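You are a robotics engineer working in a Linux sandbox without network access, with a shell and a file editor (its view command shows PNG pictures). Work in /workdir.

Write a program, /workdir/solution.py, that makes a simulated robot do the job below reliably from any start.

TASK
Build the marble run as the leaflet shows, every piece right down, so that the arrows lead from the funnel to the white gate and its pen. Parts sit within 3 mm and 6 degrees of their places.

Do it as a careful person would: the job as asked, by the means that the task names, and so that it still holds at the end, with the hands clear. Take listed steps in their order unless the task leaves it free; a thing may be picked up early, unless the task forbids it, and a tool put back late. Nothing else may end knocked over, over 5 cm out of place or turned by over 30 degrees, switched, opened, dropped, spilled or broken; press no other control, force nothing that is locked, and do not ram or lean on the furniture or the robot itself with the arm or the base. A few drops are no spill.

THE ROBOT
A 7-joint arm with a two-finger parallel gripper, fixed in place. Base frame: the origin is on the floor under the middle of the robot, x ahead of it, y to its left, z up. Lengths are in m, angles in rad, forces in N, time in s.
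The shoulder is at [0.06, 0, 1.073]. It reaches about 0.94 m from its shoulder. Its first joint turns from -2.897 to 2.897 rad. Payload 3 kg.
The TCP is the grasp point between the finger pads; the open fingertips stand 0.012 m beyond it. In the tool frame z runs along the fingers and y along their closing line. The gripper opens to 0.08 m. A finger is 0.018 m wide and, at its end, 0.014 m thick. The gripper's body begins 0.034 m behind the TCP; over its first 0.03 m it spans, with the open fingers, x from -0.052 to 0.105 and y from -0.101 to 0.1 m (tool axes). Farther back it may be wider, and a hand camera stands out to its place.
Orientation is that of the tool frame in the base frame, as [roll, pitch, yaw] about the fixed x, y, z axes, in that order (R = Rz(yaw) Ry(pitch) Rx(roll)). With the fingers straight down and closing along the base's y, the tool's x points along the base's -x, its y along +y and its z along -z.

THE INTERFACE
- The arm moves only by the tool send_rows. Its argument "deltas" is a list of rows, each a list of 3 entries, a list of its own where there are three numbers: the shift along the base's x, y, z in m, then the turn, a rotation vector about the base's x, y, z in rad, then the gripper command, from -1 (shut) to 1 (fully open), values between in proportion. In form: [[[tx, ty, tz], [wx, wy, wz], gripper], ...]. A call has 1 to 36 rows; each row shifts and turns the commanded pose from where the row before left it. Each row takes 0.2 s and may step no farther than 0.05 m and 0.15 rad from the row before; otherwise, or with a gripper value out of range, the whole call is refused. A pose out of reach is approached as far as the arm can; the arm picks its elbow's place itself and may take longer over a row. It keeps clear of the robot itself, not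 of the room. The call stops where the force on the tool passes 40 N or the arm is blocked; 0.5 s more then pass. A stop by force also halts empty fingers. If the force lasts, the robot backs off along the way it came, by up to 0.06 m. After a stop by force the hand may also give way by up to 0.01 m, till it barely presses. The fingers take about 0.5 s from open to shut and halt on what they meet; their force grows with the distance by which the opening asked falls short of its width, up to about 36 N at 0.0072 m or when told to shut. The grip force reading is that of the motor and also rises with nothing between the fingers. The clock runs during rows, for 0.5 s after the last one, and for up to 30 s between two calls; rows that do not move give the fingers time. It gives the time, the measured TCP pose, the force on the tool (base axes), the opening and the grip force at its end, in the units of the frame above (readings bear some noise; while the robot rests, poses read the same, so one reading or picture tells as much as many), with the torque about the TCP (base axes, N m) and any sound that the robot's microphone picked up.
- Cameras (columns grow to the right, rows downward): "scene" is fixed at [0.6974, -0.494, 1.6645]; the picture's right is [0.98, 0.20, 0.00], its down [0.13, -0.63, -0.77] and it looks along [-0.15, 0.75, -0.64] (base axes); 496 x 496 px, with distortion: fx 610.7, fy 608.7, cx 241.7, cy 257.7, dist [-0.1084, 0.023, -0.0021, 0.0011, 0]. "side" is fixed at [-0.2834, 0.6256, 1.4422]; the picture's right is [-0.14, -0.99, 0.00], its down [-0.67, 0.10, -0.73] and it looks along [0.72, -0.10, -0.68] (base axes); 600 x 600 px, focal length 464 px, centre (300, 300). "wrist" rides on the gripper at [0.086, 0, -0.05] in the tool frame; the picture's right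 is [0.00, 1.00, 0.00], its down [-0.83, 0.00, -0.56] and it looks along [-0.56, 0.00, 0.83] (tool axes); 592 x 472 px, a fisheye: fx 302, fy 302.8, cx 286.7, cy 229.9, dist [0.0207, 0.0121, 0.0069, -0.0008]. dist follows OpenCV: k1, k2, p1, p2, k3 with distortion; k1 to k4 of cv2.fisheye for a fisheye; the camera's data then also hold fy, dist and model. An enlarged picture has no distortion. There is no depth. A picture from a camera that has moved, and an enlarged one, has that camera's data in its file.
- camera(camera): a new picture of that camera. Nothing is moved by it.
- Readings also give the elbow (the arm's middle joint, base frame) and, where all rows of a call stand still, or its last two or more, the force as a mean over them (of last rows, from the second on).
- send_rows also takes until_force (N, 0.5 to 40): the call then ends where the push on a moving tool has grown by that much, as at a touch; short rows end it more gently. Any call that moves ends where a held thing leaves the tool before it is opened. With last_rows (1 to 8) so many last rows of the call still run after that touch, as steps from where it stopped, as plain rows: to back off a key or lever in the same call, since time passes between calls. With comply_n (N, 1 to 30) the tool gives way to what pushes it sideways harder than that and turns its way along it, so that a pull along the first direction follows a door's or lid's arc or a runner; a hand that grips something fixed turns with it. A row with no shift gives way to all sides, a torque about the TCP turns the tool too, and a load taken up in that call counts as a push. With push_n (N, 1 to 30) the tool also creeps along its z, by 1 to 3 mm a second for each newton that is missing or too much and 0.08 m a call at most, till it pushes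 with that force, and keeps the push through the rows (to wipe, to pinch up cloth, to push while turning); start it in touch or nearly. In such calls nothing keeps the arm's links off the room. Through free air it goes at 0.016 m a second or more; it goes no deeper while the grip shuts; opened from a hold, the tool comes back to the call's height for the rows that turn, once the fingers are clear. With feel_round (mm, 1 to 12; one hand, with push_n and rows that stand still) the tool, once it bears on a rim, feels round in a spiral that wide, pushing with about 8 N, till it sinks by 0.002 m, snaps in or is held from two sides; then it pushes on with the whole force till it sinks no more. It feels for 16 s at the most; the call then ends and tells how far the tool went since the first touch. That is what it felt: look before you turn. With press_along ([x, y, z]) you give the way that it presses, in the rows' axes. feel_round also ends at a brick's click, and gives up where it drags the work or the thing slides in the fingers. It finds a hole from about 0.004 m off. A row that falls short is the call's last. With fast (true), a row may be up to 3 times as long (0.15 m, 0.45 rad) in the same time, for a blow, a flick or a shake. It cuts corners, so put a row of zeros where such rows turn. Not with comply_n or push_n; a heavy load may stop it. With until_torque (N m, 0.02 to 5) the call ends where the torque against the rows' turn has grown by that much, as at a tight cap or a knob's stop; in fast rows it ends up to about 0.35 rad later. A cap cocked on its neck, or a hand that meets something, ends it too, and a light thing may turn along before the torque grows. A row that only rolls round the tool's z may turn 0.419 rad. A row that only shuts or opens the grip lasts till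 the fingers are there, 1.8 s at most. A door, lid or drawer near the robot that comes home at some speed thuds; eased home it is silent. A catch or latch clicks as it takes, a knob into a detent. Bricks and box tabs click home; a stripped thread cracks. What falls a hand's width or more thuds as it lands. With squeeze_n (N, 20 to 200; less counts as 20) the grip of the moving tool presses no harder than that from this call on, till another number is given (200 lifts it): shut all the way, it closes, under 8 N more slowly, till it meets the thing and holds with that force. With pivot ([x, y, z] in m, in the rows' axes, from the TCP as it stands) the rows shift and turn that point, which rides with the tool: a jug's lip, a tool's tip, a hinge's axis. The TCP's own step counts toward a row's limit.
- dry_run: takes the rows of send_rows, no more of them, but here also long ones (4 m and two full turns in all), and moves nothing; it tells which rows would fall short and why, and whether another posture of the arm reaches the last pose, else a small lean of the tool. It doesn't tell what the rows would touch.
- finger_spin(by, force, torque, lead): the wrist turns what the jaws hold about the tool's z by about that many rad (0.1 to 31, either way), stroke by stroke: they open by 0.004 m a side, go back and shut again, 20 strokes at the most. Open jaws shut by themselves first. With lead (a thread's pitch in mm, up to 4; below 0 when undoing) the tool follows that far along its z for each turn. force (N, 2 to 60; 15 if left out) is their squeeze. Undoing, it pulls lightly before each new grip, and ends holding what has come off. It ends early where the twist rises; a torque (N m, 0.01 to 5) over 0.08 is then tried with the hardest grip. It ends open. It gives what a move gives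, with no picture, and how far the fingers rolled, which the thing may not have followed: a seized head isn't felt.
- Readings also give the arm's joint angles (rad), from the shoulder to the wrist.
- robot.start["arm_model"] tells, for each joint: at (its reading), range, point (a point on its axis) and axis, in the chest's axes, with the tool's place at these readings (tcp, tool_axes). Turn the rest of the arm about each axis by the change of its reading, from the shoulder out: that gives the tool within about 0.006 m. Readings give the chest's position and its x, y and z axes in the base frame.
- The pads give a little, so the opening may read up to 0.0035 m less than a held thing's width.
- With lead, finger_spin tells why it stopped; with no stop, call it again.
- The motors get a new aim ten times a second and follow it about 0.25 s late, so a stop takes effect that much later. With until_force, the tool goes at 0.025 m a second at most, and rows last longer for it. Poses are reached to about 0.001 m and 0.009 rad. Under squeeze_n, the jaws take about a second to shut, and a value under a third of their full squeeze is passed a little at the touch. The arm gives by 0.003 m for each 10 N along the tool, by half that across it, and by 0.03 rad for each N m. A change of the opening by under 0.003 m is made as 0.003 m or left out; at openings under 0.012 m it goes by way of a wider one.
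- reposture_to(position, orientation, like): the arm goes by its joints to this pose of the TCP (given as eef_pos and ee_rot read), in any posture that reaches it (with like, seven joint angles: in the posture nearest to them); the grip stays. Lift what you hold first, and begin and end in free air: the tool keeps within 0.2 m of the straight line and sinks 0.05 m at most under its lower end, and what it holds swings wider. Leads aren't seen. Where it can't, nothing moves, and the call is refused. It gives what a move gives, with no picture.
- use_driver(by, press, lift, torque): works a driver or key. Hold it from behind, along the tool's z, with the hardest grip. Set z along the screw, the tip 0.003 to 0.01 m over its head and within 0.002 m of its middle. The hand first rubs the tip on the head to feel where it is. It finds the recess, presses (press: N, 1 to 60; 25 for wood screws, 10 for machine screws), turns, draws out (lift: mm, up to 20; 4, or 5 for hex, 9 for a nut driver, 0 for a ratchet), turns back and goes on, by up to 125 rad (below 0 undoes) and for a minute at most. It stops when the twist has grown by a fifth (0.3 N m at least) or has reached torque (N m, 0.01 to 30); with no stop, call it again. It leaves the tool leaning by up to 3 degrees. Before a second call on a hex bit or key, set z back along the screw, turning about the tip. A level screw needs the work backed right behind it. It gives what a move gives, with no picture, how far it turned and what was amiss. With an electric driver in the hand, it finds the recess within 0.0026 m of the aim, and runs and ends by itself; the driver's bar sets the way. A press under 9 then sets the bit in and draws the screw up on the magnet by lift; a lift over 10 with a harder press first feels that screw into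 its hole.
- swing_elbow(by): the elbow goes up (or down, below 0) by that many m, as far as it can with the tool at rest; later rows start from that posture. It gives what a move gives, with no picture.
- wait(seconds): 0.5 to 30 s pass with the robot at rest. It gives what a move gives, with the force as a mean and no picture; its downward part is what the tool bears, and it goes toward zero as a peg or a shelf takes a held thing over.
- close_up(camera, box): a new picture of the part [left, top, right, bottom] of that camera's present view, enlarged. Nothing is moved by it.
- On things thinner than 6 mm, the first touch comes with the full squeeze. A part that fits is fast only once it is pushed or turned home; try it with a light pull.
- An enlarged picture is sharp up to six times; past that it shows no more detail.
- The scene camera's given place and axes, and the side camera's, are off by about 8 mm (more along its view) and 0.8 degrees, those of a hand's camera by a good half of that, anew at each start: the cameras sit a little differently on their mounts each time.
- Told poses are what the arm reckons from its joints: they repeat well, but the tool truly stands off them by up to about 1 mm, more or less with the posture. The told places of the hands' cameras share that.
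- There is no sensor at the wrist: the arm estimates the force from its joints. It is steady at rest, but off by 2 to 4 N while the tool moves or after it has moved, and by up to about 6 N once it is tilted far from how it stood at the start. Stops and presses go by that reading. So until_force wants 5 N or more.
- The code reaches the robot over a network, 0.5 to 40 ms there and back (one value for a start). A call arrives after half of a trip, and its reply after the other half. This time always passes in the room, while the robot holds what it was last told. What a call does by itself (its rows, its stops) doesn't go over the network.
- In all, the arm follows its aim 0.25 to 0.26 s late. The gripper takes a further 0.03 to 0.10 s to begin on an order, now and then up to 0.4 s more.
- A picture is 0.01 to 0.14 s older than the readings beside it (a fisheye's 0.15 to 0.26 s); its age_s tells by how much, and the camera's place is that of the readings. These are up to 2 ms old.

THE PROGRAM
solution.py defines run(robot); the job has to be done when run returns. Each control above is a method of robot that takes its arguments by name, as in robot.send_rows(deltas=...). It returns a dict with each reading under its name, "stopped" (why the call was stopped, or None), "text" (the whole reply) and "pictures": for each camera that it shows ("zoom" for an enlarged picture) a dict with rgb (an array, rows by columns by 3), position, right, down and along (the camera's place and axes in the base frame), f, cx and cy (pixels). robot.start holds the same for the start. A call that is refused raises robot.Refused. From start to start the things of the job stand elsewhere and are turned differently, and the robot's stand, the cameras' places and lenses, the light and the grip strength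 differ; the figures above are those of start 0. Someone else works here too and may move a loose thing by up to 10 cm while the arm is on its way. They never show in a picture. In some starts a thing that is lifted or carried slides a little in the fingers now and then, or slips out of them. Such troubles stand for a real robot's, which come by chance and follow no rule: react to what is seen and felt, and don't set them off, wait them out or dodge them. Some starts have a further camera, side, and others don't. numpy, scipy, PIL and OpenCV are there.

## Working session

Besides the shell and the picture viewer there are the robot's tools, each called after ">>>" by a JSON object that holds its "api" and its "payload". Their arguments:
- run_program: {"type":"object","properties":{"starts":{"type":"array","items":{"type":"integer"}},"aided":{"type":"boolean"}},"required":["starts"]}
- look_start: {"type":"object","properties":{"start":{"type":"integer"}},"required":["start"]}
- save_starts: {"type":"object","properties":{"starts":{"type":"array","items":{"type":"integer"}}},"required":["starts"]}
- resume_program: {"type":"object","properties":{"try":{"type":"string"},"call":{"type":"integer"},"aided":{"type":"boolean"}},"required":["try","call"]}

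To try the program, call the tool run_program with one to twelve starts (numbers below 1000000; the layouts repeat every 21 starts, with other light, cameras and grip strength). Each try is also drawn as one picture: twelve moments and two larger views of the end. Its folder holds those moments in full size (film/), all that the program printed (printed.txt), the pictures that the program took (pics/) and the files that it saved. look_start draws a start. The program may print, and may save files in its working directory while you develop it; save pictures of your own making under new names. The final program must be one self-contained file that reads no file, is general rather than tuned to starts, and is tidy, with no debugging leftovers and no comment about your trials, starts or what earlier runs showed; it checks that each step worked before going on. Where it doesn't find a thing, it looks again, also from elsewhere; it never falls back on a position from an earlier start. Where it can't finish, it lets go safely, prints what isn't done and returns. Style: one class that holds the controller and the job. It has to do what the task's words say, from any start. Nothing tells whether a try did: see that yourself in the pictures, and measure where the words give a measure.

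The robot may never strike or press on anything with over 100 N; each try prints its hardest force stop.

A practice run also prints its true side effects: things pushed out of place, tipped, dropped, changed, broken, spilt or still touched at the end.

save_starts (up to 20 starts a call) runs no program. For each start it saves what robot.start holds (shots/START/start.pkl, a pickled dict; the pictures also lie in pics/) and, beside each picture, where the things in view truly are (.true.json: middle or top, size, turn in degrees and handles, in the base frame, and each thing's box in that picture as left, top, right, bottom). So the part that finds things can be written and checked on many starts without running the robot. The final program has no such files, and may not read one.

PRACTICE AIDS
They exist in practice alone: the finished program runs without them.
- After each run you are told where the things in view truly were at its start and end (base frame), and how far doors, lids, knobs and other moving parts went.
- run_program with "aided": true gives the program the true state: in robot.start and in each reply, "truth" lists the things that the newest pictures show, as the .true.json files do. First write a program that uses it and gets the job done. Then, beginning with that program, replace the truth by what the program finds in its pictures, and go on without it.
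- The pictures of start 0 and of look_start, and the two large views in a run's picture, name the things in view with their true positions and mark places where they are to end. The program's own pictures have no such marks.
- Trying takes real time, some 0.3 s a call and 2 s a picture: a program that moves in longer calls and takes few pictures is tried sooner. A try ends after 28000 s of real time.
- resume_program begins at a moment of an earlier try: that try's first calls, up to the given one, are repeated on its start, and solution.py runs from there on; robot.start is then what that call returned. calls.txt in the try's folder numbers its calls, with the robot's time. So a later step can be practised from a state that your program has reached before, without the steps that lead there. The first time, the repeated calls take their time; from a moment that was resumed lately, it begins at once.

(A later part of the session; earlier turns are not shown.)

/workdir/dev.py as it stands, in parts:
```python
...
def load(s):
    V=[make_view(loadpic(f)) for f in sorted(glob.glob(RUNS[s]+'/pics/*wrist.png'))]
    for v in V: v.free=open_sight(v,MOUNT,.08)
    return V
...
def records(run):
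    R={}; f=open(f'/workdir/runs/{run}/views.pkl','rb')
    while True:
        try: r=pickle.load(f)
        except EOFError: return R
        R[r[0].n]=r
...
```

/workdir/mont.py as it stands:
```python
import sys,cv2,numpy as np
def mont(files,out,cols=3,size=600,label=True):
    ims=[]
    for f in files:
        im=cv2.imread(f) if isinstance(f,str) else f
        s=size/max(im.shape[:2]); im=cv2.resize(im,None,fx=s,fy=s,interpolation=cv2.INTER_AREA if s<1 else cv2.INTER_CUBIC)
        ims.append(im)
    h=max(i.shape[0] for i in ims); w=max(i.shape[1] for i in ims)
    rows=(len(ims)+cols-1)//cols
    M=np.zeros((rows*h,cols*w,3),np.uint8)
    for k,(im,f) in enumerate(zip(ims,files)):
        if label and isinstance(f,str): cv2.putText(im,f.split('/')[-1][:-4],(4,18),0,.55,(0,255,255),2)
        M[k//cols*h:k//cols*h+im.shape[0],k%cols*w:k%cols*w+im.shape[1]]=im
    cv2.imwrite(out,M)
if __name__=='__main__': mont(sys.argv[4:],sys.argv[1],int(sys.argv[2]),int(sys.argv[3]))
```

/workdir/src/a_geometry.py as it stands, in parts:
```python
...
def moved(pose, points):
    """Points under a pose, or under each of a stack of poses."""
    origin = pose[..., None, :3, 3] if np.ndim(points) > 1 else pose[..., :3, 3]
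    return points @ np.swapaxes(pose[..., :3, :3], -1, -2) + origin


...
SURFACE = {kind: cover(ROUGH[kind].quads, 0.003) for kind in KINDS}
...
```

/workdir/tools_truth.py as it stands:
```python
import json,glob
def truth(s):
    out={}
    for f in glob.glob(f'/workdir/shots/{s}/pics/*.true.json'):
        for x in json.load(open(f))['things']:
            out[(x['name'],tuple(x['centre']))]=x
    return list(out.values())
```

View /tmp/m.png

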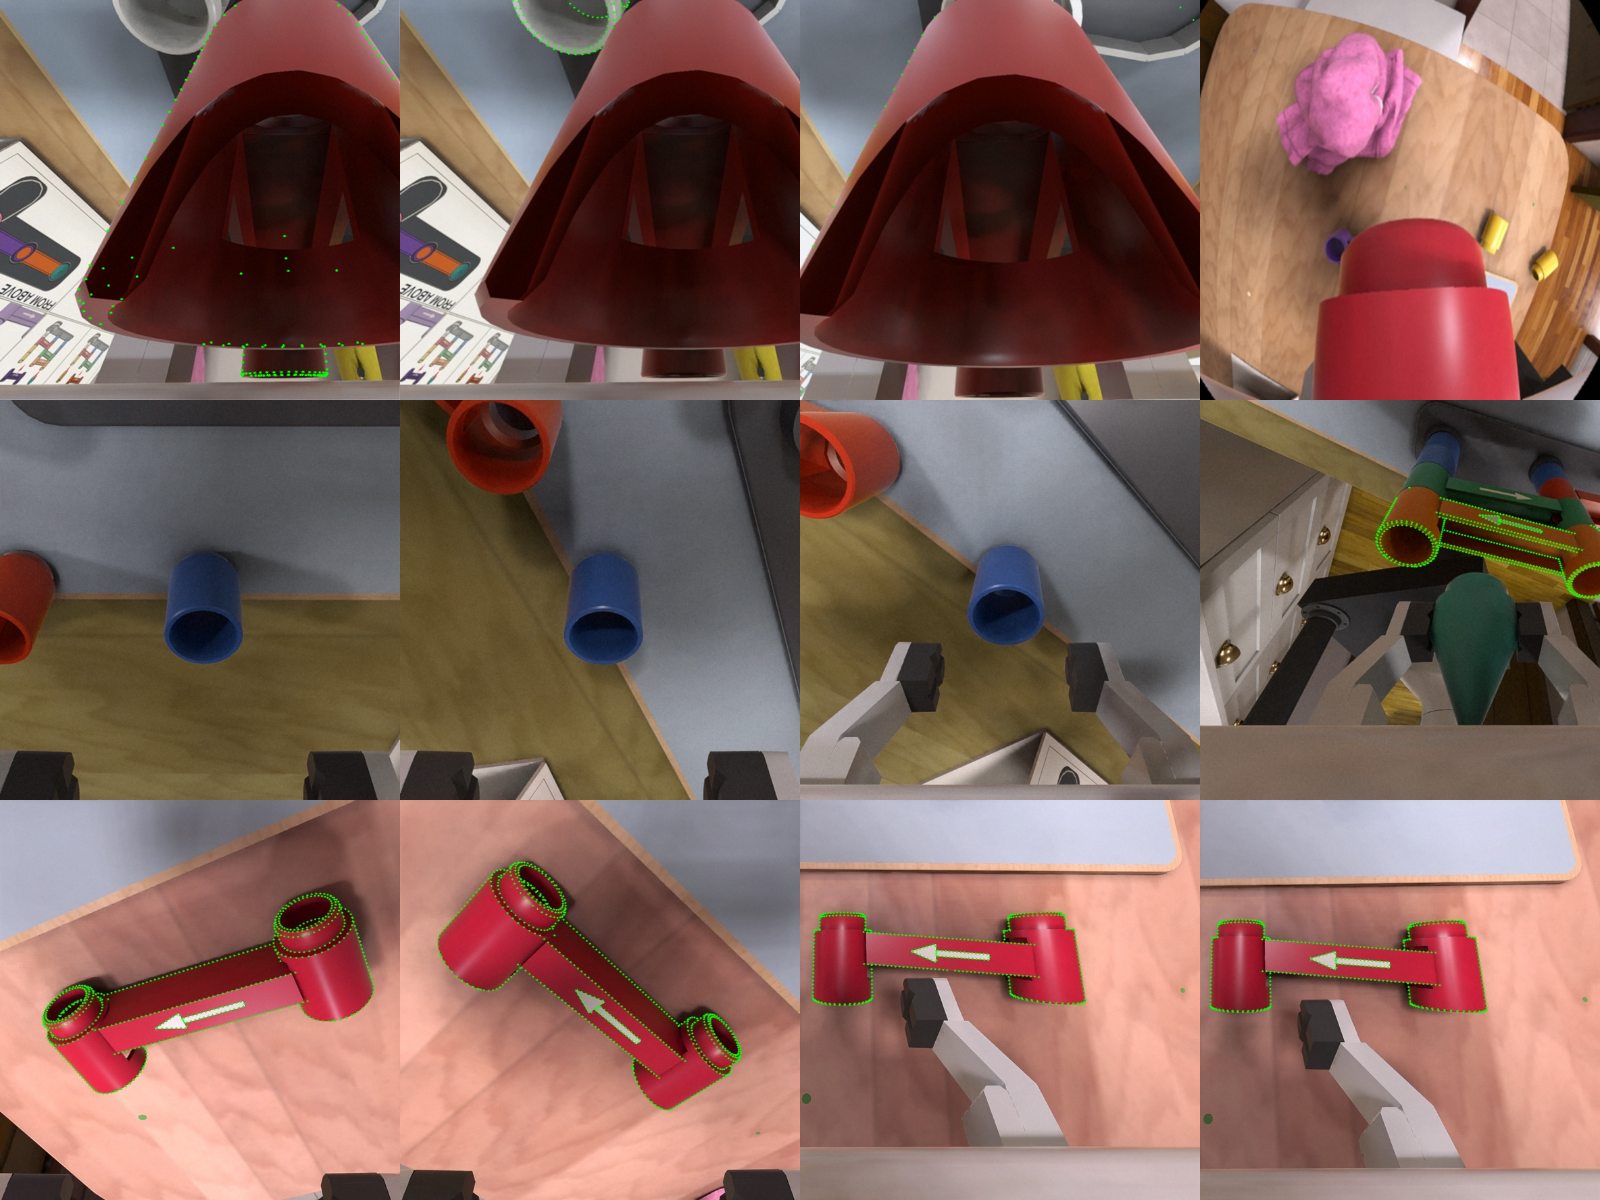

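```bash
cd /workdir && cat > exp/s2.py <<'E'
from dev import *
rows=[]
for d in sorted(sum((glob.glob(f'/workdir/runs/{g}_start*') for g in sys.argv[1:]),[])):
    R=d.split('/')[-1]; r=records(R); st=pickle.load(open(sorted(glob.glob(d+'/state*.pkl'))[0],'rb')); cam=st['mount']@st['seat']
    sc={int(l.split('[')[-1][:-2]):float(l.split()[4]) for l in open(d+'/log.txt') if 'refit polish' in l}
    for n in sorted(r)[:-1]:
        a,b=r[n],r[n+1]
        if a[5] and a[5].kind=='chute' and n in sc:
            P=moved(inv(a[6]@cam),a[5].scale*SURFACE['chute']); ends=np.array([[-.055,0,0],[.055,0,0]])
            dev=norm(moved(inv(a[6]),ends)-moved(inv(b[6]),ends),axis=1).max()
            rows.append((norm(P,axis=1).min()*1e3,P[:,2].min()*1e3,sc[n],dev*1e3,R,n))
rows.sort()
for r in rows[:14]: print('%.1f %.1f %.2f %.1f %s %d'%r)
A=np.array([r[:4] for r in rows])
for lo,hi in ((0,16),(16,20),(20,24),(24,28),(28,34),(34,99)):
    m=(A[:,0]>=lo)&(A[:,0]<hi)
    if m.any(): print(lo,hi,m.sum(),'score',np.percentile(A[m,2],[0,50]),'dev',np.percentile(A[m,3],[50,90]))
E
./py exp/s2.py 029 030 031
```

```text
9.2 2.4 0.71 10.7 031_start303 68
11.4 9.5 0.46 8.0 031_start303 67
15.6 15.3 0.65 0.2 031_start309 150
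15.7 15.3 0.62 0.4 031_start309 149
16.1 13.9 0.78 0.2 031_start300 95
16.5 14.1 0.75 0.8 031_start300 94
16.9 16.3 0.65 1.0 029_start211 104
16.9 16.3 0.57 0.4 029_start211 103
18.9 18.6 0.70 0.7 031_start309 211
19.3 19.2 0.70 1.1 031_start309 210
20.7 20.1 0.77 0.4 031_start308 146
20.9 20.9 0.87 0.2 031_start300 84
21.0 20.8 0.85 0.3 030_start9 72
21.1 20.1 0.82 0.5 031_start308 80
0 16 4 score [0.46  0.635] dev [4.221 9.938]
16 20 6 score [0.57 0.7 ] dev [0.749 1.035]
20 24 22 score [0.69 0.77] dev [0.572 0.849]
24 28 22 score [0.7  0.78] dev [0.514 1.122]
28 34 54 score [0.66  0.795] dev [0.57  1.275]
34 99 77 score [0.62 0.75] dev [0.694 1.262]
```

```bash
cd /workdir && ls && wc -l src/* && cat build.sh && cat src/a_geometry.py
```

```text
build.sh
dev.py
ed.py
exp
lg.py
mont.py
pics
py
runs
shots
solution.py
src
start0
tools_truth.py
  253 src/a_geometry.py
  116 src/b_camera.py
  274 src/c_find.py
  157 src/c_fit.py
   80 src/c_hold.py
  218 src/d_arm.py
  199 src/e_look.py
  303 src/f_job.py
 1600 total
cd /workdir; cat src/a_geometry.py src/b_camera.py src/c_fit.py src/c_find.py src/c_hold.py src/d_arm.py src/e_look.py src/f_job.py > solution.py
[ "$1" = dev ] && cat exp/devlog.py >> solution.py; python -m py_compile solution.py; rm -rf __pycache__
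[ -n "$2" ] && sed -i "s/^FAULT=0.0/FAULT=$2/" solution.py; true
"""Builds the marble run of the leaflet.

The hand's camera is calibrated on the room, and the base and the pieces are found by fitting
their shapes to its pictures. Each piece is then gripped, measured in the hand, felt down into
its socket and checked by eye. A piece that lies on its side or is hard to reach is tilted or
set down on the way. After any setback the robot takes stock of the table and carries on from what
it finds. Poses are 4 x 4 matrices in the robot's base frame, in metres.
"""
from collections import Counter
from functools import lru_cache
from itertools import combinations, compress, islice, product
from types import SimpleNamespace

import cv2
import numpy as np
from numpy.linalg import inv, norm
from scipy import ndimage
from scipy.optimize import least_squares, linear_sum_assignment
from scipy.spatial import cKDTree
from scipy.spatial.transform import Rotation

# The leaflet's steps: colour, kind, place along the base in socket spacings (the pen is at +1),
# storey, and turn against the base. Unturned, an arrow points to the pen's end of the base and
# the gate opens into the pen.
LEAFLET = [
    ("blue", "tube", -1, 0, 0), ("blue", "tube", 0, 0, 0), ("white", "gate", 1, 0, 0),
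    ("blue", "tube", -1, 1, 0), ("red", "chute", 0.5, 1, 0),
    ("green", "chute", -0.5, 2, 0), ("yellow", "tube", 1, 2, 0),
    ("orange", "chute", -0.5, 3, np.pi), ("yellow", "tube", 1, 3, 0),
    ("teal", "spire", -1, 4, 0), ("purple", "chute", 0.5, 4, np.pi),
    ("yellow", "tube", 1, 5, 0),
    ("pink", "funnel", 1, 6, 0),
]
HUES = {"purple": 270, "green": 122, "red": 358, "orange": 23, "pink": 342, "teal": 170, "blue": 217, "yellow": 41}

# The tilts at which a piece can rest on the table.
RESTS = {"tube": np.radians([0, 90, 180]), "gate": np.radians([0, 90, 180]), "spire": np.radians([0, 90, 116.6]),
         "chute": np.radians([0, 90, -90, 180]), "funnel": np.radians([0, 61.5, 180])}

# Where the pads may meet a piece: x, z and width in mm, and how much worse that is than the best.
# The best are deep, so that a piece that slides a little stays in the hand.
TUBE_GRIPS = [(0, 33, 32, 1), (0, 39, 32, 1.5), (0, 44, 32, 2), (0, 17, 32, 1.5), (0, 11, 32, 2.5)]
GRIPS = {"tube": [(0, 22, 32, 0), (0, 27, 32, 0.5), *TUBE_GRIPS], "gate": [(0, 30, 32, 0.5), *TUBE_GRIPS],
         "spire": [(0, 19.5, 32, 0), (0, 22.5, 32, 0.5)],
         "funnel": [(0, 29, 58, 0), (0, 38, 58, 1), (0, 42, 58, 1.5), (0, 4, 32, 4)],
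         "chute": [(0, 14, 24, 0), (0, 21, 24, 1), (-18, 22, 24, 1.5), (18, 20, 24, 1.5), (-55, 35, 32, 3),
                   (55, 35, 32, 3), (-55, 46, 32, 4), (55, 44, 32, 3.5), (-55, 3.5, 32, 4), (-55, 1.5, 32, 5)]}

# The kit at its nominal size; its true scale is measured on the base.
SPACING = 0.110       # between sockets
STOREY = 0.036        # from piece to piece in a column
FIRST_FOOT = 0.011    # of the lowest pieces, over the base's underside
SPIGOT = 0.009        # how deep a piece sinks into the one below
BOARD = 0.006         # thickness of the work board

X, Y, Z = np.eye(3)
FINGERS_DOWN = np.diag([-1.0, 1.0, -1.0, 1.0])
FULL_OPENING = 0.08
PLAY = 0.012          # by which the open fingers are wider than the piece
LINK = 0.055          # radius of the wrist and the forearm
MOST_LEAN = 1.15      # of the fingers from straight down
CELL = 0.002          # of the map of heights

# How well an outline agrees with the pictures if it is faintly like a thing, a sighting, a sure one.
FAINT, SEEN, SURE = 0.25, 0.36, 0.48


def changed(thing, **changes):
    return SimpleNamespace(**{**vars(thing), **changes})


# Rigid motions

def shift(vector):
    pose = np.eye(4)
    pose[:3, 3] = vector
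    return pose


def turn(vector, about=(0, 0, 0)):
    pose = np.eye(4)
    pose[:3, :3] = cv2.Rodrigues(np.asarray(vector, float))[0]
    pose[:3, 3] = about - pose[:3, :3] @ about
    return pose


def frame(position, axes):
    pose = shift(position)
    pose[:3, :3] = Rotation.from_matrix(np.transpose(axes)).as_matrix()
    return pose


def moved(pose, points):
    """Points under a pose, or under each of a stack of poses."""
    origin = pose[..., None, :3, 3] if np.ndim(points) > 1 else pose[..., :3, 3]
    return points @ np.swapaxes(pose[..., :3, :3], -1, -2) + origin


def turn_between(start, end):
    return Rotation.from_matrix(end[..., :3, :3] @ np.swapaxes(start[..., :3, :3], -1, -2)).as_rotvec()


def unit(vectors):
    return vectors / (norm(vectors, axis=-1, keepdims=True) + 1e-12)


def bearing(vectors):
    return np.arctan2(vectors[..., 1], vectors[..., 0])


def wrapped(angle, middle=0.0):
    return (angle - middle + np.pi) % (2 * np.pi) + middle - np.pi


def circle(count):
    return np.arange(count) * 2 * np.pi / count


def lean_and_yaw(tools):
    """Splits tool orientations into a yaw with the fingers down and a lean (rotation vector)."""
    along = tools[..., :3, 2]
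    lean = unit(np.cross(-Z, along)) * np.arccos(np.clip(-along[..., 2:], -1, 1))
    return lean, bearing(Rotation.from_rotvec(-lean).apply(-tools[..., :3, 0]))


# Shapes, drawn in mm as quadrilaterals that run anticlockwise seen from outside

def skin(rings):
    rings = np.asarray(rings, float)
    corners = [rings[:-1, :-1], rings[:-1, 1:], rings[1:, 1:], rings[1:, :-1]]
    return np.stack(corners, 2).reshape(-1, 4, 3)


def lathe(profile, sides, x=0.0, start=0.0, end=2 * np.pi):
    angles = np.linspace(start, end, round(sides * (end - start) / (2 * np.pi)) + 1)
    return skin([[(x + r * np.cos(a), r * np.sin(a), z) for a in angles] for r, z in profile])


def draw_kind(kind, fine):
    """A piece standing on z = 0. The rough drawing leaves out the chamfers."""
    sides = 40 if fine else 16
    foot = [(10.5, 0)] + ([(11.9, 0), (13, 1.5)] if fine else [(12.6, 0)]) + [(13, 9), (16, 9)]
    rim = ([(16, 44.4), (15.4, 45)] if fine else [(16, 45)]) + [(13.8, 45)]
    tube = foot + rim + [(13.8, 9), (10.5, 7), (10.5, 0)]
    if kind == "tube":
        return [lathe(tube, sides)]
    if kind == "spire":
        return [lathe([(0, 9), (10.5, 9)] + foot + [(16, 21), (2, 49), (0, 49)], sides)]
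    if kind == "funnel":
        bowl = [(16, 17), (29, 31), (29, 43), (26.5, 43), (26.5, 32), (9.5, 17), (9.5, 0)]
        return [lathe([(9.5, 0)] + foot[1:] + bowl, sides)]
    if kind == "gate":
        sill, floor = [(0, 11), (10.5, 11)] + foot + [(16, 13)], [(13.8, 13), (0, 13)]
        lintel = [(16, 35)] + rim + [(13.8, 35)]
        left, right = np.radians([-90 - 37.5, -90 + 37.5])
        return [lathe(sill + lintel + floor, sides, 0, right, left + 2 * np.pi),
                lathe(sill + floor, sides, 0, left, right),
                lathe(lintel + lintel[:1], sides, 0, left, right)]
    if kind == "chute":
        def sloped(x, y, z):
            return x, y, 21.4 + z - 0.075 * x
        section = [(-12, -8), (12, -8), (12, 8), (9.5, 8), (9.5, -5), (-9.5, -5), (-9.5, 8), (-12, 8), (-12, -8)]
        arrow = [[(-20, -1.4), (7, -1.4), (7, 1.4), (-20, 1.4)], [(7, -4.6), (20, 0), (7, 4.6), (7, 0)]]
        inlet = [(0, 11), (10.5, 11)] + foot + rim + [(13.8, 20), (0, 20)]
        return [lathe(inlet, sides, -55), lathe(tube, sides, 55),
                skin([[sloped(x, y, z) for y, z in section] for x in (-45, 45)]),
                [[sloped(x, 12.2 * side, z) for x, z in outline[::-side]] for side in (-1, 1) for outline in arrow]]

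    def corner(x, y, quarter):
        return [(x + 19.7 * np.cos(a), y + 19.7 * np.sin(a)) for a in np.radians(90 * quarter + np.arange(0, 91, 18))]

    def pen(out, z):
        bow = [(110 - (27 + out) * np.cos(a), -60 - (27 + out) * np.sin(a), z) for a in np.linspace(0, np.pi, 7)]
        return [(90 - out, -12, z)] + bow + [(130 + out, -12, z)]
    plate = (corner(120, 15, 0) + corner(-120, 15, 1) + corner(-120, -15, 2) + [(80.3, -34.7)]
             + corner(100, -70, 2) + corner(120, -70, 3) + [(139.7, 15)])
    hub = [(110, 0)] * len(plate)
    return ([skin([[(x, y, z) for x, y in ring] for ring, z in ((hub, 0), (plate, 0), (plate, 7), (hub, 7))]),
             skin([pen(1.5, 7), pen(1.5, 19), pen(-1.5, 19), pen(-1.5, 7)])]
            + [lathe([(17, 7), (17, 20), (13.8, 20), (13.8, 7)], sides, x) for x in (-110, 0, 110)])


def cover(quads, gap):
    """Points all over the quadrilaterals, at most a gap apart."""
    points = []
    for a, b, c, d in quads:
        u = np.linspace(0, 1, int(max(norm(b - a), norm(c - d)) / gap) + 2)[:, None, None]
        v = np.linspace(0, 1, int(max(norm(d - a), norm(c - b)) / gap) + 2)[:, None]
        points.append(((a + (b - a) * u) * (1 - v) + (d + (c - d) * u) * v).reshape(-1, 3))
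    return np.unique(np.concatenate(points).round(5), axis=0)


def make_shape(kind, fine):
    """A kind's faces, and short strokes along their edges with the two faces that meet there."""
    quads = np.concatenate(draw_kind(kind, fine)) / 1000
    normals = unit(np.cross(quads[:, 2] - quads[:, 0], quads[:, 3] - quads[:, 1]))
    edges = {}
    for face, quad in enumerate(quads.round(6).tolist()):
        for a, b in zip(quad, quad[1:] + quad[:1]):
            if a != b:
                edges.setdefault((*min(a, b), *max(a, b)), []).append(face)
    strokes, faces = [], []
    for ends, shared in edges.items():
        a, b = np.reshape(ends, (2, 3))
        count = max(1, round(norm(b - a) / (0.002 if fine else 0.005)))
        strokes += [a + (b - a) * [[i], [i + 1]] / count for i in range(count)]
        faces += [(shared[0], shared[-1])] * count
    one, other = np.transpose(faces)
    return SimpleNamespace(quads=quads, normals=normals, strokes=np.stack(strokes, 1), one=one, other=other,
                           sharp=(one == other) | ((normals[one] * normals[other]).sum(1) < 0.85))


def window_of(gate):
    """The gate's shape with none but the strokes round its window."""
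    points = gate.strokes.mean(0)
    keep = (abs(points[:, 2] - 0.024) < 0.0115) & (abs(bearing(points) + np.pi / 2) < np.radians(38))
    return changed(gate, strokes=gate.strokes[:, keep], one=gate.one[keep], other=gate.other[keep],
                   sharp=gate.sharp[keep])


KINDS = ("base", "chute", "funnel", "spire", "gate", "tube")
ROUGH = {kind: make_shape(kind, False) for kind in KINDS}
FINE = {kind: make_shape(kind, True) for kind in KINDS}
WINDOW = {**FINE, "gate": window_of(FINE["gate"])}
SURFACE = {kind: cover(ROUGH[kind].quads, 0.003) for kind in KINDS}
MIDDLE = 0.024 * Z


def hand_blocks(opening):
    """The fingers, the gripper's body, the wrist and what is fixed to them, as blocks of two
    rectangles each, in the tool frame. The camera's block comes last."""
    def block(*levels):
        return [[(x0, y0, z), (x1, y0, z), (x1, y1, z), (x0, y1, z)] for x0, x1, y0, y1, z in levels]
    half = 500 * opening
    finger = np.array([block((-9, 9, half, half + 14.5, 12), (-9, 9, half, half + 14.5, -6)),
                       block((-9, 9, half + 8, half + 15, -6), (-11, 11, half + 13, half + 27, -24)),
                       block((-11, 11, half + 13, half + 27, -24), (-11, 11, half + 13, half + 27, -36))])
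    camera = [[(106, y, -65), (86, y, -79), (72, y, -59), (92, y, -45)] for y in (-15, 15)]
    return np.concatenate([finger, finger * [1, -1, 1], [
        block((-20, 20, -102, 102, -34), (-32, 32, -102, 102, -105)),
        block((-45, 45, -90, 90, -110), (-45, 45, -90, 90, -150)),
        block((-52, -27, -17, 17, -43), (-52, -27, -17, 17, -83)),
        block((25, 30, -7, 7, -82), (75, 80, -7, 7, -62)), camera]]) / 1000


def block_faces(block):
    return np.concatenate([block, skin(block[:, [0, 1, 2, 3, 0]])])


@lru_cache
def hand_points(opening):
    return np.concatenate([cover(block_faces(block), 0.007 if index < 6 else 0.016)
                           for index, block in enumerate(hand_blocks(opening))])
```

```bash
cd /workdir && cat src/c_hold.py src/d_arm.py
```

```text
def find_clutter(spots, board):
    """Points on the tall things behind the board, with the leaflet's whole sheet and a margin."""
    spots = moved(inv(board.pose), spots)
    spots = spots[(spots > (board.half[0], -0.75, 0.02)).all(1) & (spots < (0.6, 0.75, 0.35)).all(1)]
    spots = spots[cKDTree(spots).query_ball_point(spots, 0.03, return_length=True) > 4]
    points = (spots[spots[:, 2] > 0.055, None] + grid(*[around(0.01, 0.005)] * 2, [0])).reshape(-1, 3)
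    if len(spots) > 20:
        terms = np.c_[spots[:, 1:], np.ones(len(spots))]
        triples = np.random.default_rng(0).integers(len(spots), size=(300, 3))
        planes = np.linalg.pinv(terms[triples]) @ spots[triples, :1]
        on = max(abs((terms @ planes)[..., 0] - spots[:, 0]) < 0.005, key=np.sum)
        along = np.sort(spots[on, 1])
        along = max(np.split(along, 1 + np.flatnonzero(np.diff(along) > 0.15)), key=len)
        on &= (spots[:, 1] >= along[0]) & (spots[:, 1] <= along[-1])
        plane = np.linalg.pinv(terms[on]) @ spots[on, 0]
        sheet = grid(np.arange(along[0] - 0.08, along[-1] + 0.08, 0.003), np.arange(0, 0.3, 0.003), [1])
        points = np.concatenate([points[points[:, 0] < points[:, 1:] @ plane[:2] + plane[2] - 0.02],
                                 points[(points[:, 1] < sheet[0, 0]) | (points[:, 1] > sheet[-1, 0])],
                                 np.c_[sheet @ plane, sheet[:, :2]]])
    return moved(board.pose, points)


# Holding a piece. A hold is the tool's pose in the piece's frame.

def spin_of(piece):
    """How far a lying piece is spun about its axis, as resting() takes it."""
    return 0.0 if piece.kind == "chute" else np.pi / 2 - bearing(piece.pose[2, :3])


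def rest_of(piece):
    """The resting tilt that the piece is nearest to."""
    return min(RESTS[piece.kind],
               key=lambda tilt: norm(resting(piece, Z, tilt, 0, spin_of(piece)).pose[2, :3] - piece.pose[2, :3]))


def from_above(tools):
    """At which poses the fingers point downward and close about level."""
    return (-tools[:, 2, 2] > np.cos(MOST_LEAN)) & (abs(tools[:, 2, 1]) < 0.4)


def above(tool, height):
    """The pose from which the open fingers come down round a piece."""
    return shift(height * unit(Z - tool[2, 1] * tool[:3, 1])) @ tool


def all_holds(piece):
    """The holds that come from above, their widths and their flaws."""
    ways = np.array([turn((spin - spin_of(piece)) * Z) @ FINGERS_DOWN @ turn(tilt * Y)
                     for spin, tilt in product(circle(24), circle(72))])
    ways = ways[from_above(piece.pose @ ways)]
    grips = list(product(GRIPS[piece.kind], ((0.003, 0), (0.007, 0.6))))
    holds = [shift(piece.scale * np.array([x, 0, z]) / 1000) @ ways @ shift(-on_pad * Z)
             for (x, z, _, _), (on_pad, _) in grips]
    facts = [(piece.scale * width / 1000, flaw + more) for (_, _, width, flaw), (_, more) in grips]
    return np.concatenate(holds), *np.repeat(facts, len(ways), 0).T


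def rubs_column(piece, holds, width):
    """With which holds the fingertips would meet the column that the piece goes into."""
    tips = moved(holds, hand_blocks(width)[[0, 3], 0].reshape(-1, 3))[..., 2].min(1)
    on_trough = (piece.kind == "chute") & (abs(holds[:, 0, 3]) < 0.035)
    return ~on_trough & (tips < piece.scale * SPIGOT - 0.0012)


def fits_hand(piece, holds, width, poses):
    """With which holds only the pads touch the piece, and the fingers can rise from it at these poses."""
    points, fits = moved(inv(holds), piece.scale * SURFACE[piece.kind][::5]), np.ones(len(holds), bool)
    ups = [unit((pose @ holds)[:, None, 2, :3] * (1, 0, 1)) for pose in poses]
    swept = np.concatenate([points] + [points - rise * up for up in ups for rise in (0.012, 0.024)], 1)
    for index, block in enumerate(hand_blocks(width + 0.007)):
        low, high, near = block.min((0, 1)) - 0.003, block.max((0, 1)) + 0.003, swept if index < 6 else points
        fits &= ~((near > low) & (near < high)).all(2).any(1)
    return fits


def columns(step):
    """The columns that the piece of a step stands in."""
    return sorted({np.floor(LEAFLET[step][2]), np.ceil(LEAFLET[step][2])})


class MarbleRun:
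    """The controller and the job. A step that doesn't go as planned raises RuntimeError: a setback."""

    def __init__(self, robot):
        self.robot, self.reading = robot, robot.start
        self.arm = SimpleNamespace(**{name: np.array(value) for name, value in robot.start["arm_model"].items()})
        self.arm.chest = np.array(robot.start["chest position"])
        self.shoulder = self.arm.chest + self.arm.point[0]
        self.aim, self.opening, self.width = self.tool(), FULL_OPENING, FULL_OPENING
        self.mount = inv(self.tool()) @ make_view(robot.start["pictures"]["wrist"]).told
        self.seat = np.eye(4)    # how the camera truly sits on that mount
        self.board = self.base = self.grey = None
        self.pieces = [SimpleNamespace(colour=colour, kind=kind, pose=None, scale=1.0, step=None, tries=0, shunts=0)
                       for colour, kind, *_ in LEAFLET]
        self.held = self.hold = self.picked_at = None
        self.setbacks = 0    # in a row
        self.random = np.random.default_rng(0)

        # Until it is seen, the work is taken to be where the fixed camera looks, well below the hand.
        scene, level = make_view(robot.start["pictures"]["scene"]).pose, self.tool()[2, 3] - 0.3
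        aim = scene[:3, 3] + scene[:3, 2] * (level - scene[2, 3]) / scene[2, 2]
        self.centre = np.r_[self.shoulder[:2] + 0.55 * unit((aim - self.shoulder)[:2]), level]
        self.ground = np.full((800, 800), level + 0.25, np.float32)

    # The arm

    def tool(self):
        """The measured pose of the tool."""
        return frame(self.reading["eef_pos"], Rotation.from_euler("xyz", self.reading["ee_rot"]).as_matrix().T)

    def roll(self, tools):
        """About where the last joint stands at these poses."""
        angle = bearing(tools[..., :3, 3] - self.shoulder) - lean_and_yaw(tools)[1]
        return wrapped(angle, self.arm.range[6].mean())

    def chain(self, joints):
        """For sets of joint angles: the tool's pose, and a point on each joint's axis and that axis."""
        link = np.tile(shift(self.arm.chest), (len(joints), 1, 1))
        points, axes = [], []
        for angle, point, axis in zip((joints - self.arm.at).T, self.arm.point, self.arm.axis):
            points.append(moved(link, point))
            axes.append(link[:, :3, :3] @ axis)
            joint = np.tile(np.eye(4), (len(joints), 1, 1))
            joint[:, :3, :3] = Rotation.from_rotvec(angle[:, None] * axis).as_matrix()
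            joint[:, :3, 3] = point - joint[:, :3, :3] @ point
            link = link @ joint
        return link @ frame(self.arm.tcp, self.arm.tool_axes), np.stack(points, 1), np.stack(axes, 1)

    def postures(self, tools):
        """Joint angles with the elbow up, and how far from its limits the arm then is (rad;
        negative where it doesn't reach)."""
        joints = np.tile([0, 0.3, 0, 1.8, 0, 1.05, 0], (len(tools), 1))
        joints[:, 0], joints[:, 6] = bearing(tools[:, :3, 3] - self.shoulder), self.roll(tools)
        for _ in range(16):
            reached, points, axes = self.chain(joints)
            error = np.hstack([tools[:, :3, 3] - reached[:, :3, 3], 0.3 * turn_between(reached, tools)])
            effect = np.dstack([np.cross(axes, reached[:, None, :3, 3] - points), 0.3 * axes])
            effect[:, 2] = 0
            step = effect @ np.linalg.solve(effect.transpose(0, 2, 1) @ effect + 2e-4 * np.eye(6), error[..., None])
            joints += step[..., 0] / np.maximum(1, abs(step).max(1) / 0.4)
        low, high = self.arm.range.T.copy()
        low[3:6], high[4] = (0.55, -2.0, 0.2), 2.0    # short of a straight elbow or wrist
        spare = np.minimum(joints - low, high - joints).min(1)
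        return joints, np.where(norm(error, axis=1) < 0.001, spare, -1.0)

    def between(self, start, end, bow):
        """Poses from start to end, round the shoulder. The wrist turns the way that its joint
        allows, and half way the fingers lean toward the robot by a further bow."""
        swing = wrapped(bearing(end[:3, 3] - self.shoulder) - bearing(start[:3, 3] - self.shoulder))
        ahead, across = turn(-swing * Z, self.shoulder) @ end, unit(np.cross(Z, start[:3, 3] - self.shoulder))
        (lean, yaw), spin = lean_and_yaw(start), self.roll(start) - self.roll(end)
        tip, way = lean_and_yaw(ahead)[0] - lean, (ahead - start)[:3, 3]
        count = max(norm((end - start)[:3, 3]) / 0.03, (abs(spin + swing) + norm(tip) + 2 * abs(bow)) / 0.13)
        return np.array([turn(t * swing * Z, self.shoulder) @ shift(start[:3, 3] + t * way)
                         @ turn(lean + t * tip + np.sin(np.pi * t) * bow * across)
                         @ turn((yaw + t * spin) * Z) @ FINGERS_DOWN for t in np.linspace(0, 1, int(count) + 2)])

    def follow(self, poses, step=0.035, **options):
        """Moves through the poses and tells whether the tool got to the last one. A small miss of
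        the move before is partly chance, so only half of it is made up for."""
        rows, grip, here = [], float(2 * self.opening / FULL_OPENING - 1), self.tool()
        way, twist, self.aim = (self.aim - here)[:3, 3], turn_between(here, self.aim), poses[-1]
        if norm(way) < 0.0015 and norm(twist) < 0.015:
            here = shift(way / 2) @ turn(twist / 2, here[:3, 3]) @ here
        for start, end in zip([here, *poses], poses):
            way, twist = end[:3, 3] - start[:3, 3], turn_between(start, end)
            count = int(max(norm(way) / step, norm(twist) / 0.145)) + 1
            rows += [[(way / count).tolist(), (twist / count).tolist(), grip]] * count
        for first in range(0, len(rows), 36):
            self.reading = self.robot.send_rows(deltas=rows[first:first + 36], **options)
            self.check_grip()
            if self.reading["stopped"] or "out of reach" in self.reading["text"]:
                return False
        return True

    def approach(self, pose):
        """Comes down to a pose nearby in short moves, which end closer to it than a long one."""
        for rise in (0.006, 0.002, 0, 0, 0):
            if not self.follow([shift(rise * Z) @ pose], 0.012):
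                raise RuntimeError("the arm was held up")
            if not rise and norm((self.tool() - pose)[:2, 3]) < 0.0004:
                return

    def lower(self, pose, beyond=0.0):
        """Goes gently down to a pose, or that much beyond it, but stops at a touch. Tells how far
        above the pose the tool then is."""
        self.follow([shift(-beyond * Z) @ pose], 0.0025, until_force=8)
        return self.tool()[2, 3] - pose[2, 3]

    def way_to(self, goal, gap=0.015):
        """Poses that lead to above the goal, a gap over everything in between, with the joints at ease."""
        body, relief = hand_points(round(self.width, 2)), self.relief(self.held, 0.024)
        if self.held:
            body = np.concatenate([body, moved(inv(self.hold), self.held.scale * SURFACE[self.held.kind])])
        if not self.held or self.missing():
            relief = np.maximum(relief, self.ground.min() + 0.055)
        wide = self.relief(self.held, LINK + 0.1) + LINK    # the elbow strays on the way
        paths = [self.between(self.tool(), goal, bow) for bow in (0, 0.3, -0.3, 0.6)]
        for path in paths:
            heights, links = path[:, 2, 3], self.links(self.postures(path)[0])
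            spare = np.minimum(self.headroom(relief, moved(path, body)), self.headroom(wide, links)) - gap
            needed = np.maximum(ndimage.maximum_filter1d(heights - spare, 3), heights.min() if self.held else heights)
            heights[:] = np.minimum(np.maximum.accumulate(needed), np.maximum.accumulate(needed[::-1])[::-1])
        ease = np.array([min(self.postures(path)[1].min(), 0.3) for path in paths])
        return paths[np.argmax(ease > ease.max() - 0.08)]

    def unwind(self):
        """Untwists the upper arm: raises it upright, and leans it back from there in its usual posture."""
        heading, roll = bearing(self.tool()[:3, 3] - self.shoulder), self.arm.range[6].mean()
        joints = np.array([[heading, -back, 0, 1.75 + back, 0, 1.39, roll] for back in (0, 0.3)])
        upright, leaning = self.chain(joints)[0]
        self.follow([*self.way_to(upright), upright], 0.02)
        if self.tool()[2, 3] > upright[2, 3] - 0.05:
            angles = Rotation.from_matrix(leaning[:3, :3]).as_euler("xyz")
            self.reading = self.robot.reposture_to(position=leaning[:3, 3].tolist(), orientation=angles.tolist(),
                                                   like=joints[1].tolist())

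    def travel(self, goal, gap=0.015):
        """Goes to a pose anywhere over the table, and brings the elbow back up if it has strayed."""
        if abs(self.reading["joint angles"][2]) > 1.2:
            self.unwind()
        step = 0.018 if self.held else 0.04
        if self.follow(self.way_to(goal, gap), step):
            elbow = self.chain(self.postures(self.tool()[None])[0])[1][0, 3]
            if norm(elbow - self.reading["elbow"]) > 0.065:
                self.reading = self.robot.swing_elbow(by=0.3)
            if self.follow([goal], step):
                return
        raise RuntimeError("the arm was held up on its way")

    def grip(self, opening):
        self.opening = min(opening, FULL_OPENING)
        still = [[0, 0, 0], [0, 0, 0], float(2 * self.opening / FULL_OPENING - 1)]
        self.reading = self.robot.send_rows(deltas=[still] * 3)
        self.width = self.reading["gripper_width"]

    def check_grip(self):
        """Notices a held piece that has slid out of the fingers, or hangs in them by a mere edge."""
        piece, width, before = self.held, self.reading["gripper_width"], self.width
        self.width = width
        if piece and width < 0.001:
            self.held = piece.pose = None
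            raise RuntimeError(f"the {piece.colour} {piece.kind} isn't in the hand")
        if piece and width < before - 0.006:
            raise RuntimeError(f"the {piece.colour} {piece.kind} has nearly slid out of the hand")

    # Keeping clear

    def things(self, without=None):
        """The base and the pieces whose places are known."""
        return [thing for thing in (self.base, *self.pieces)
                if thing and thing.pose is not None and thing is not without]

    def missing(self):
        return [piece for piece in self.pieces if piece.pose is None]

    def cells(self, points):
        index = np.clip((points[..., :2] - self.centre[:2]) / CELL + len(self.ground) / 2, 0, len(self.ground) - 1)
        return index[..., 0].astype(int), index[..., 1].astype(int)

    def relief(self, without, gap):
        """The map of heights, with all but one of the things on it, and everything widened by a gap."""
        heights, rounds = self.ground.copy(), int(gap / 0.012) + 1
        for points in map(surface, self.things(without)):
            np.maximum.at(heights, self.cells(points), points[:, 2])
        disc = cv2.getStructuringElement(cv2.MORPH_ELLIPSE, (2 * round(gap / rounds / CELL) + 1,) * 2)
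        return cv2.dilate(heights, disc, iterations=rounds)

    def reliefs(self, without):
        """The maps that the hand has to clear and had better clear at work, and the one for the wrist."""
        return self.relief(without, 0.004), self.relief(without, 0.014), self.relief(without, LINK + 0.03) + LINK

    def headroom(self, relief, points):
        return (points[..., 2] - relief[self.cells(points)]).min(-1)

    def links(self, joints):
        """The centres of balls that hold the wrist and the forearm, which bulges to the left."""
        tools, points, axes = self.chain(joints)
        forearm = ((0, -0.01), (0, 0.08), (0.07, 0.075), (0.14, 0.06), (0.22, 0.03), (0.22, 0), (0.3, 0))
        return np.stack([moved(tools, -back * Z) for back in (0.15, 0.21, 0.26)]
                        + [points[:, 5] - back * axes[:, 4] + left * axes[:, 5] for back, left in forearm], 1)

    def strain(self, tools, opening, reliefs, reserve=0.08):
        """How awkward these poses of the tool are; infinite where something is in the way or the
        arm doesn't reach them with some reserve (rad)."""
        (tight, roomy, wide), hand = reliefs, hand_points(round(min(opening, FULL_OPENING), 3))
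        strain, left = np.full(len(tools), np.inf), np.flatnonzero(-tools[:, 2, 2] > np.cos(MOST_LEAN - reserve))
        left = left[self.headroom(tight, moved(tools[left], hand[::23])) > 0]
        for some in np.split(left, range(300, len(left), 300)) if len(left) else ():
            joints, spare = self.postures(tools[some])
            points = moved(tools[some], hand) - np.where(hand[:, 2:] > -0.03, 0.001, 0.004) * Z
            cost = (2 * norm(lean_and_yaw(tools[some])[0], axis=1) ** 2 + 5 * abs(tools[some, 2, 1])
                    + 5 * np.maximum(0.28 - spare, 0) + (self.headroom(roomy, points) < 0))
            clear = (self.headroom(tight, points) > 0) & (self.headroom(wide, self.links(joints)) > 0)
            strain[some] = np.where(clear & (spare > reserve), cost, np.inf)
        return strain
```

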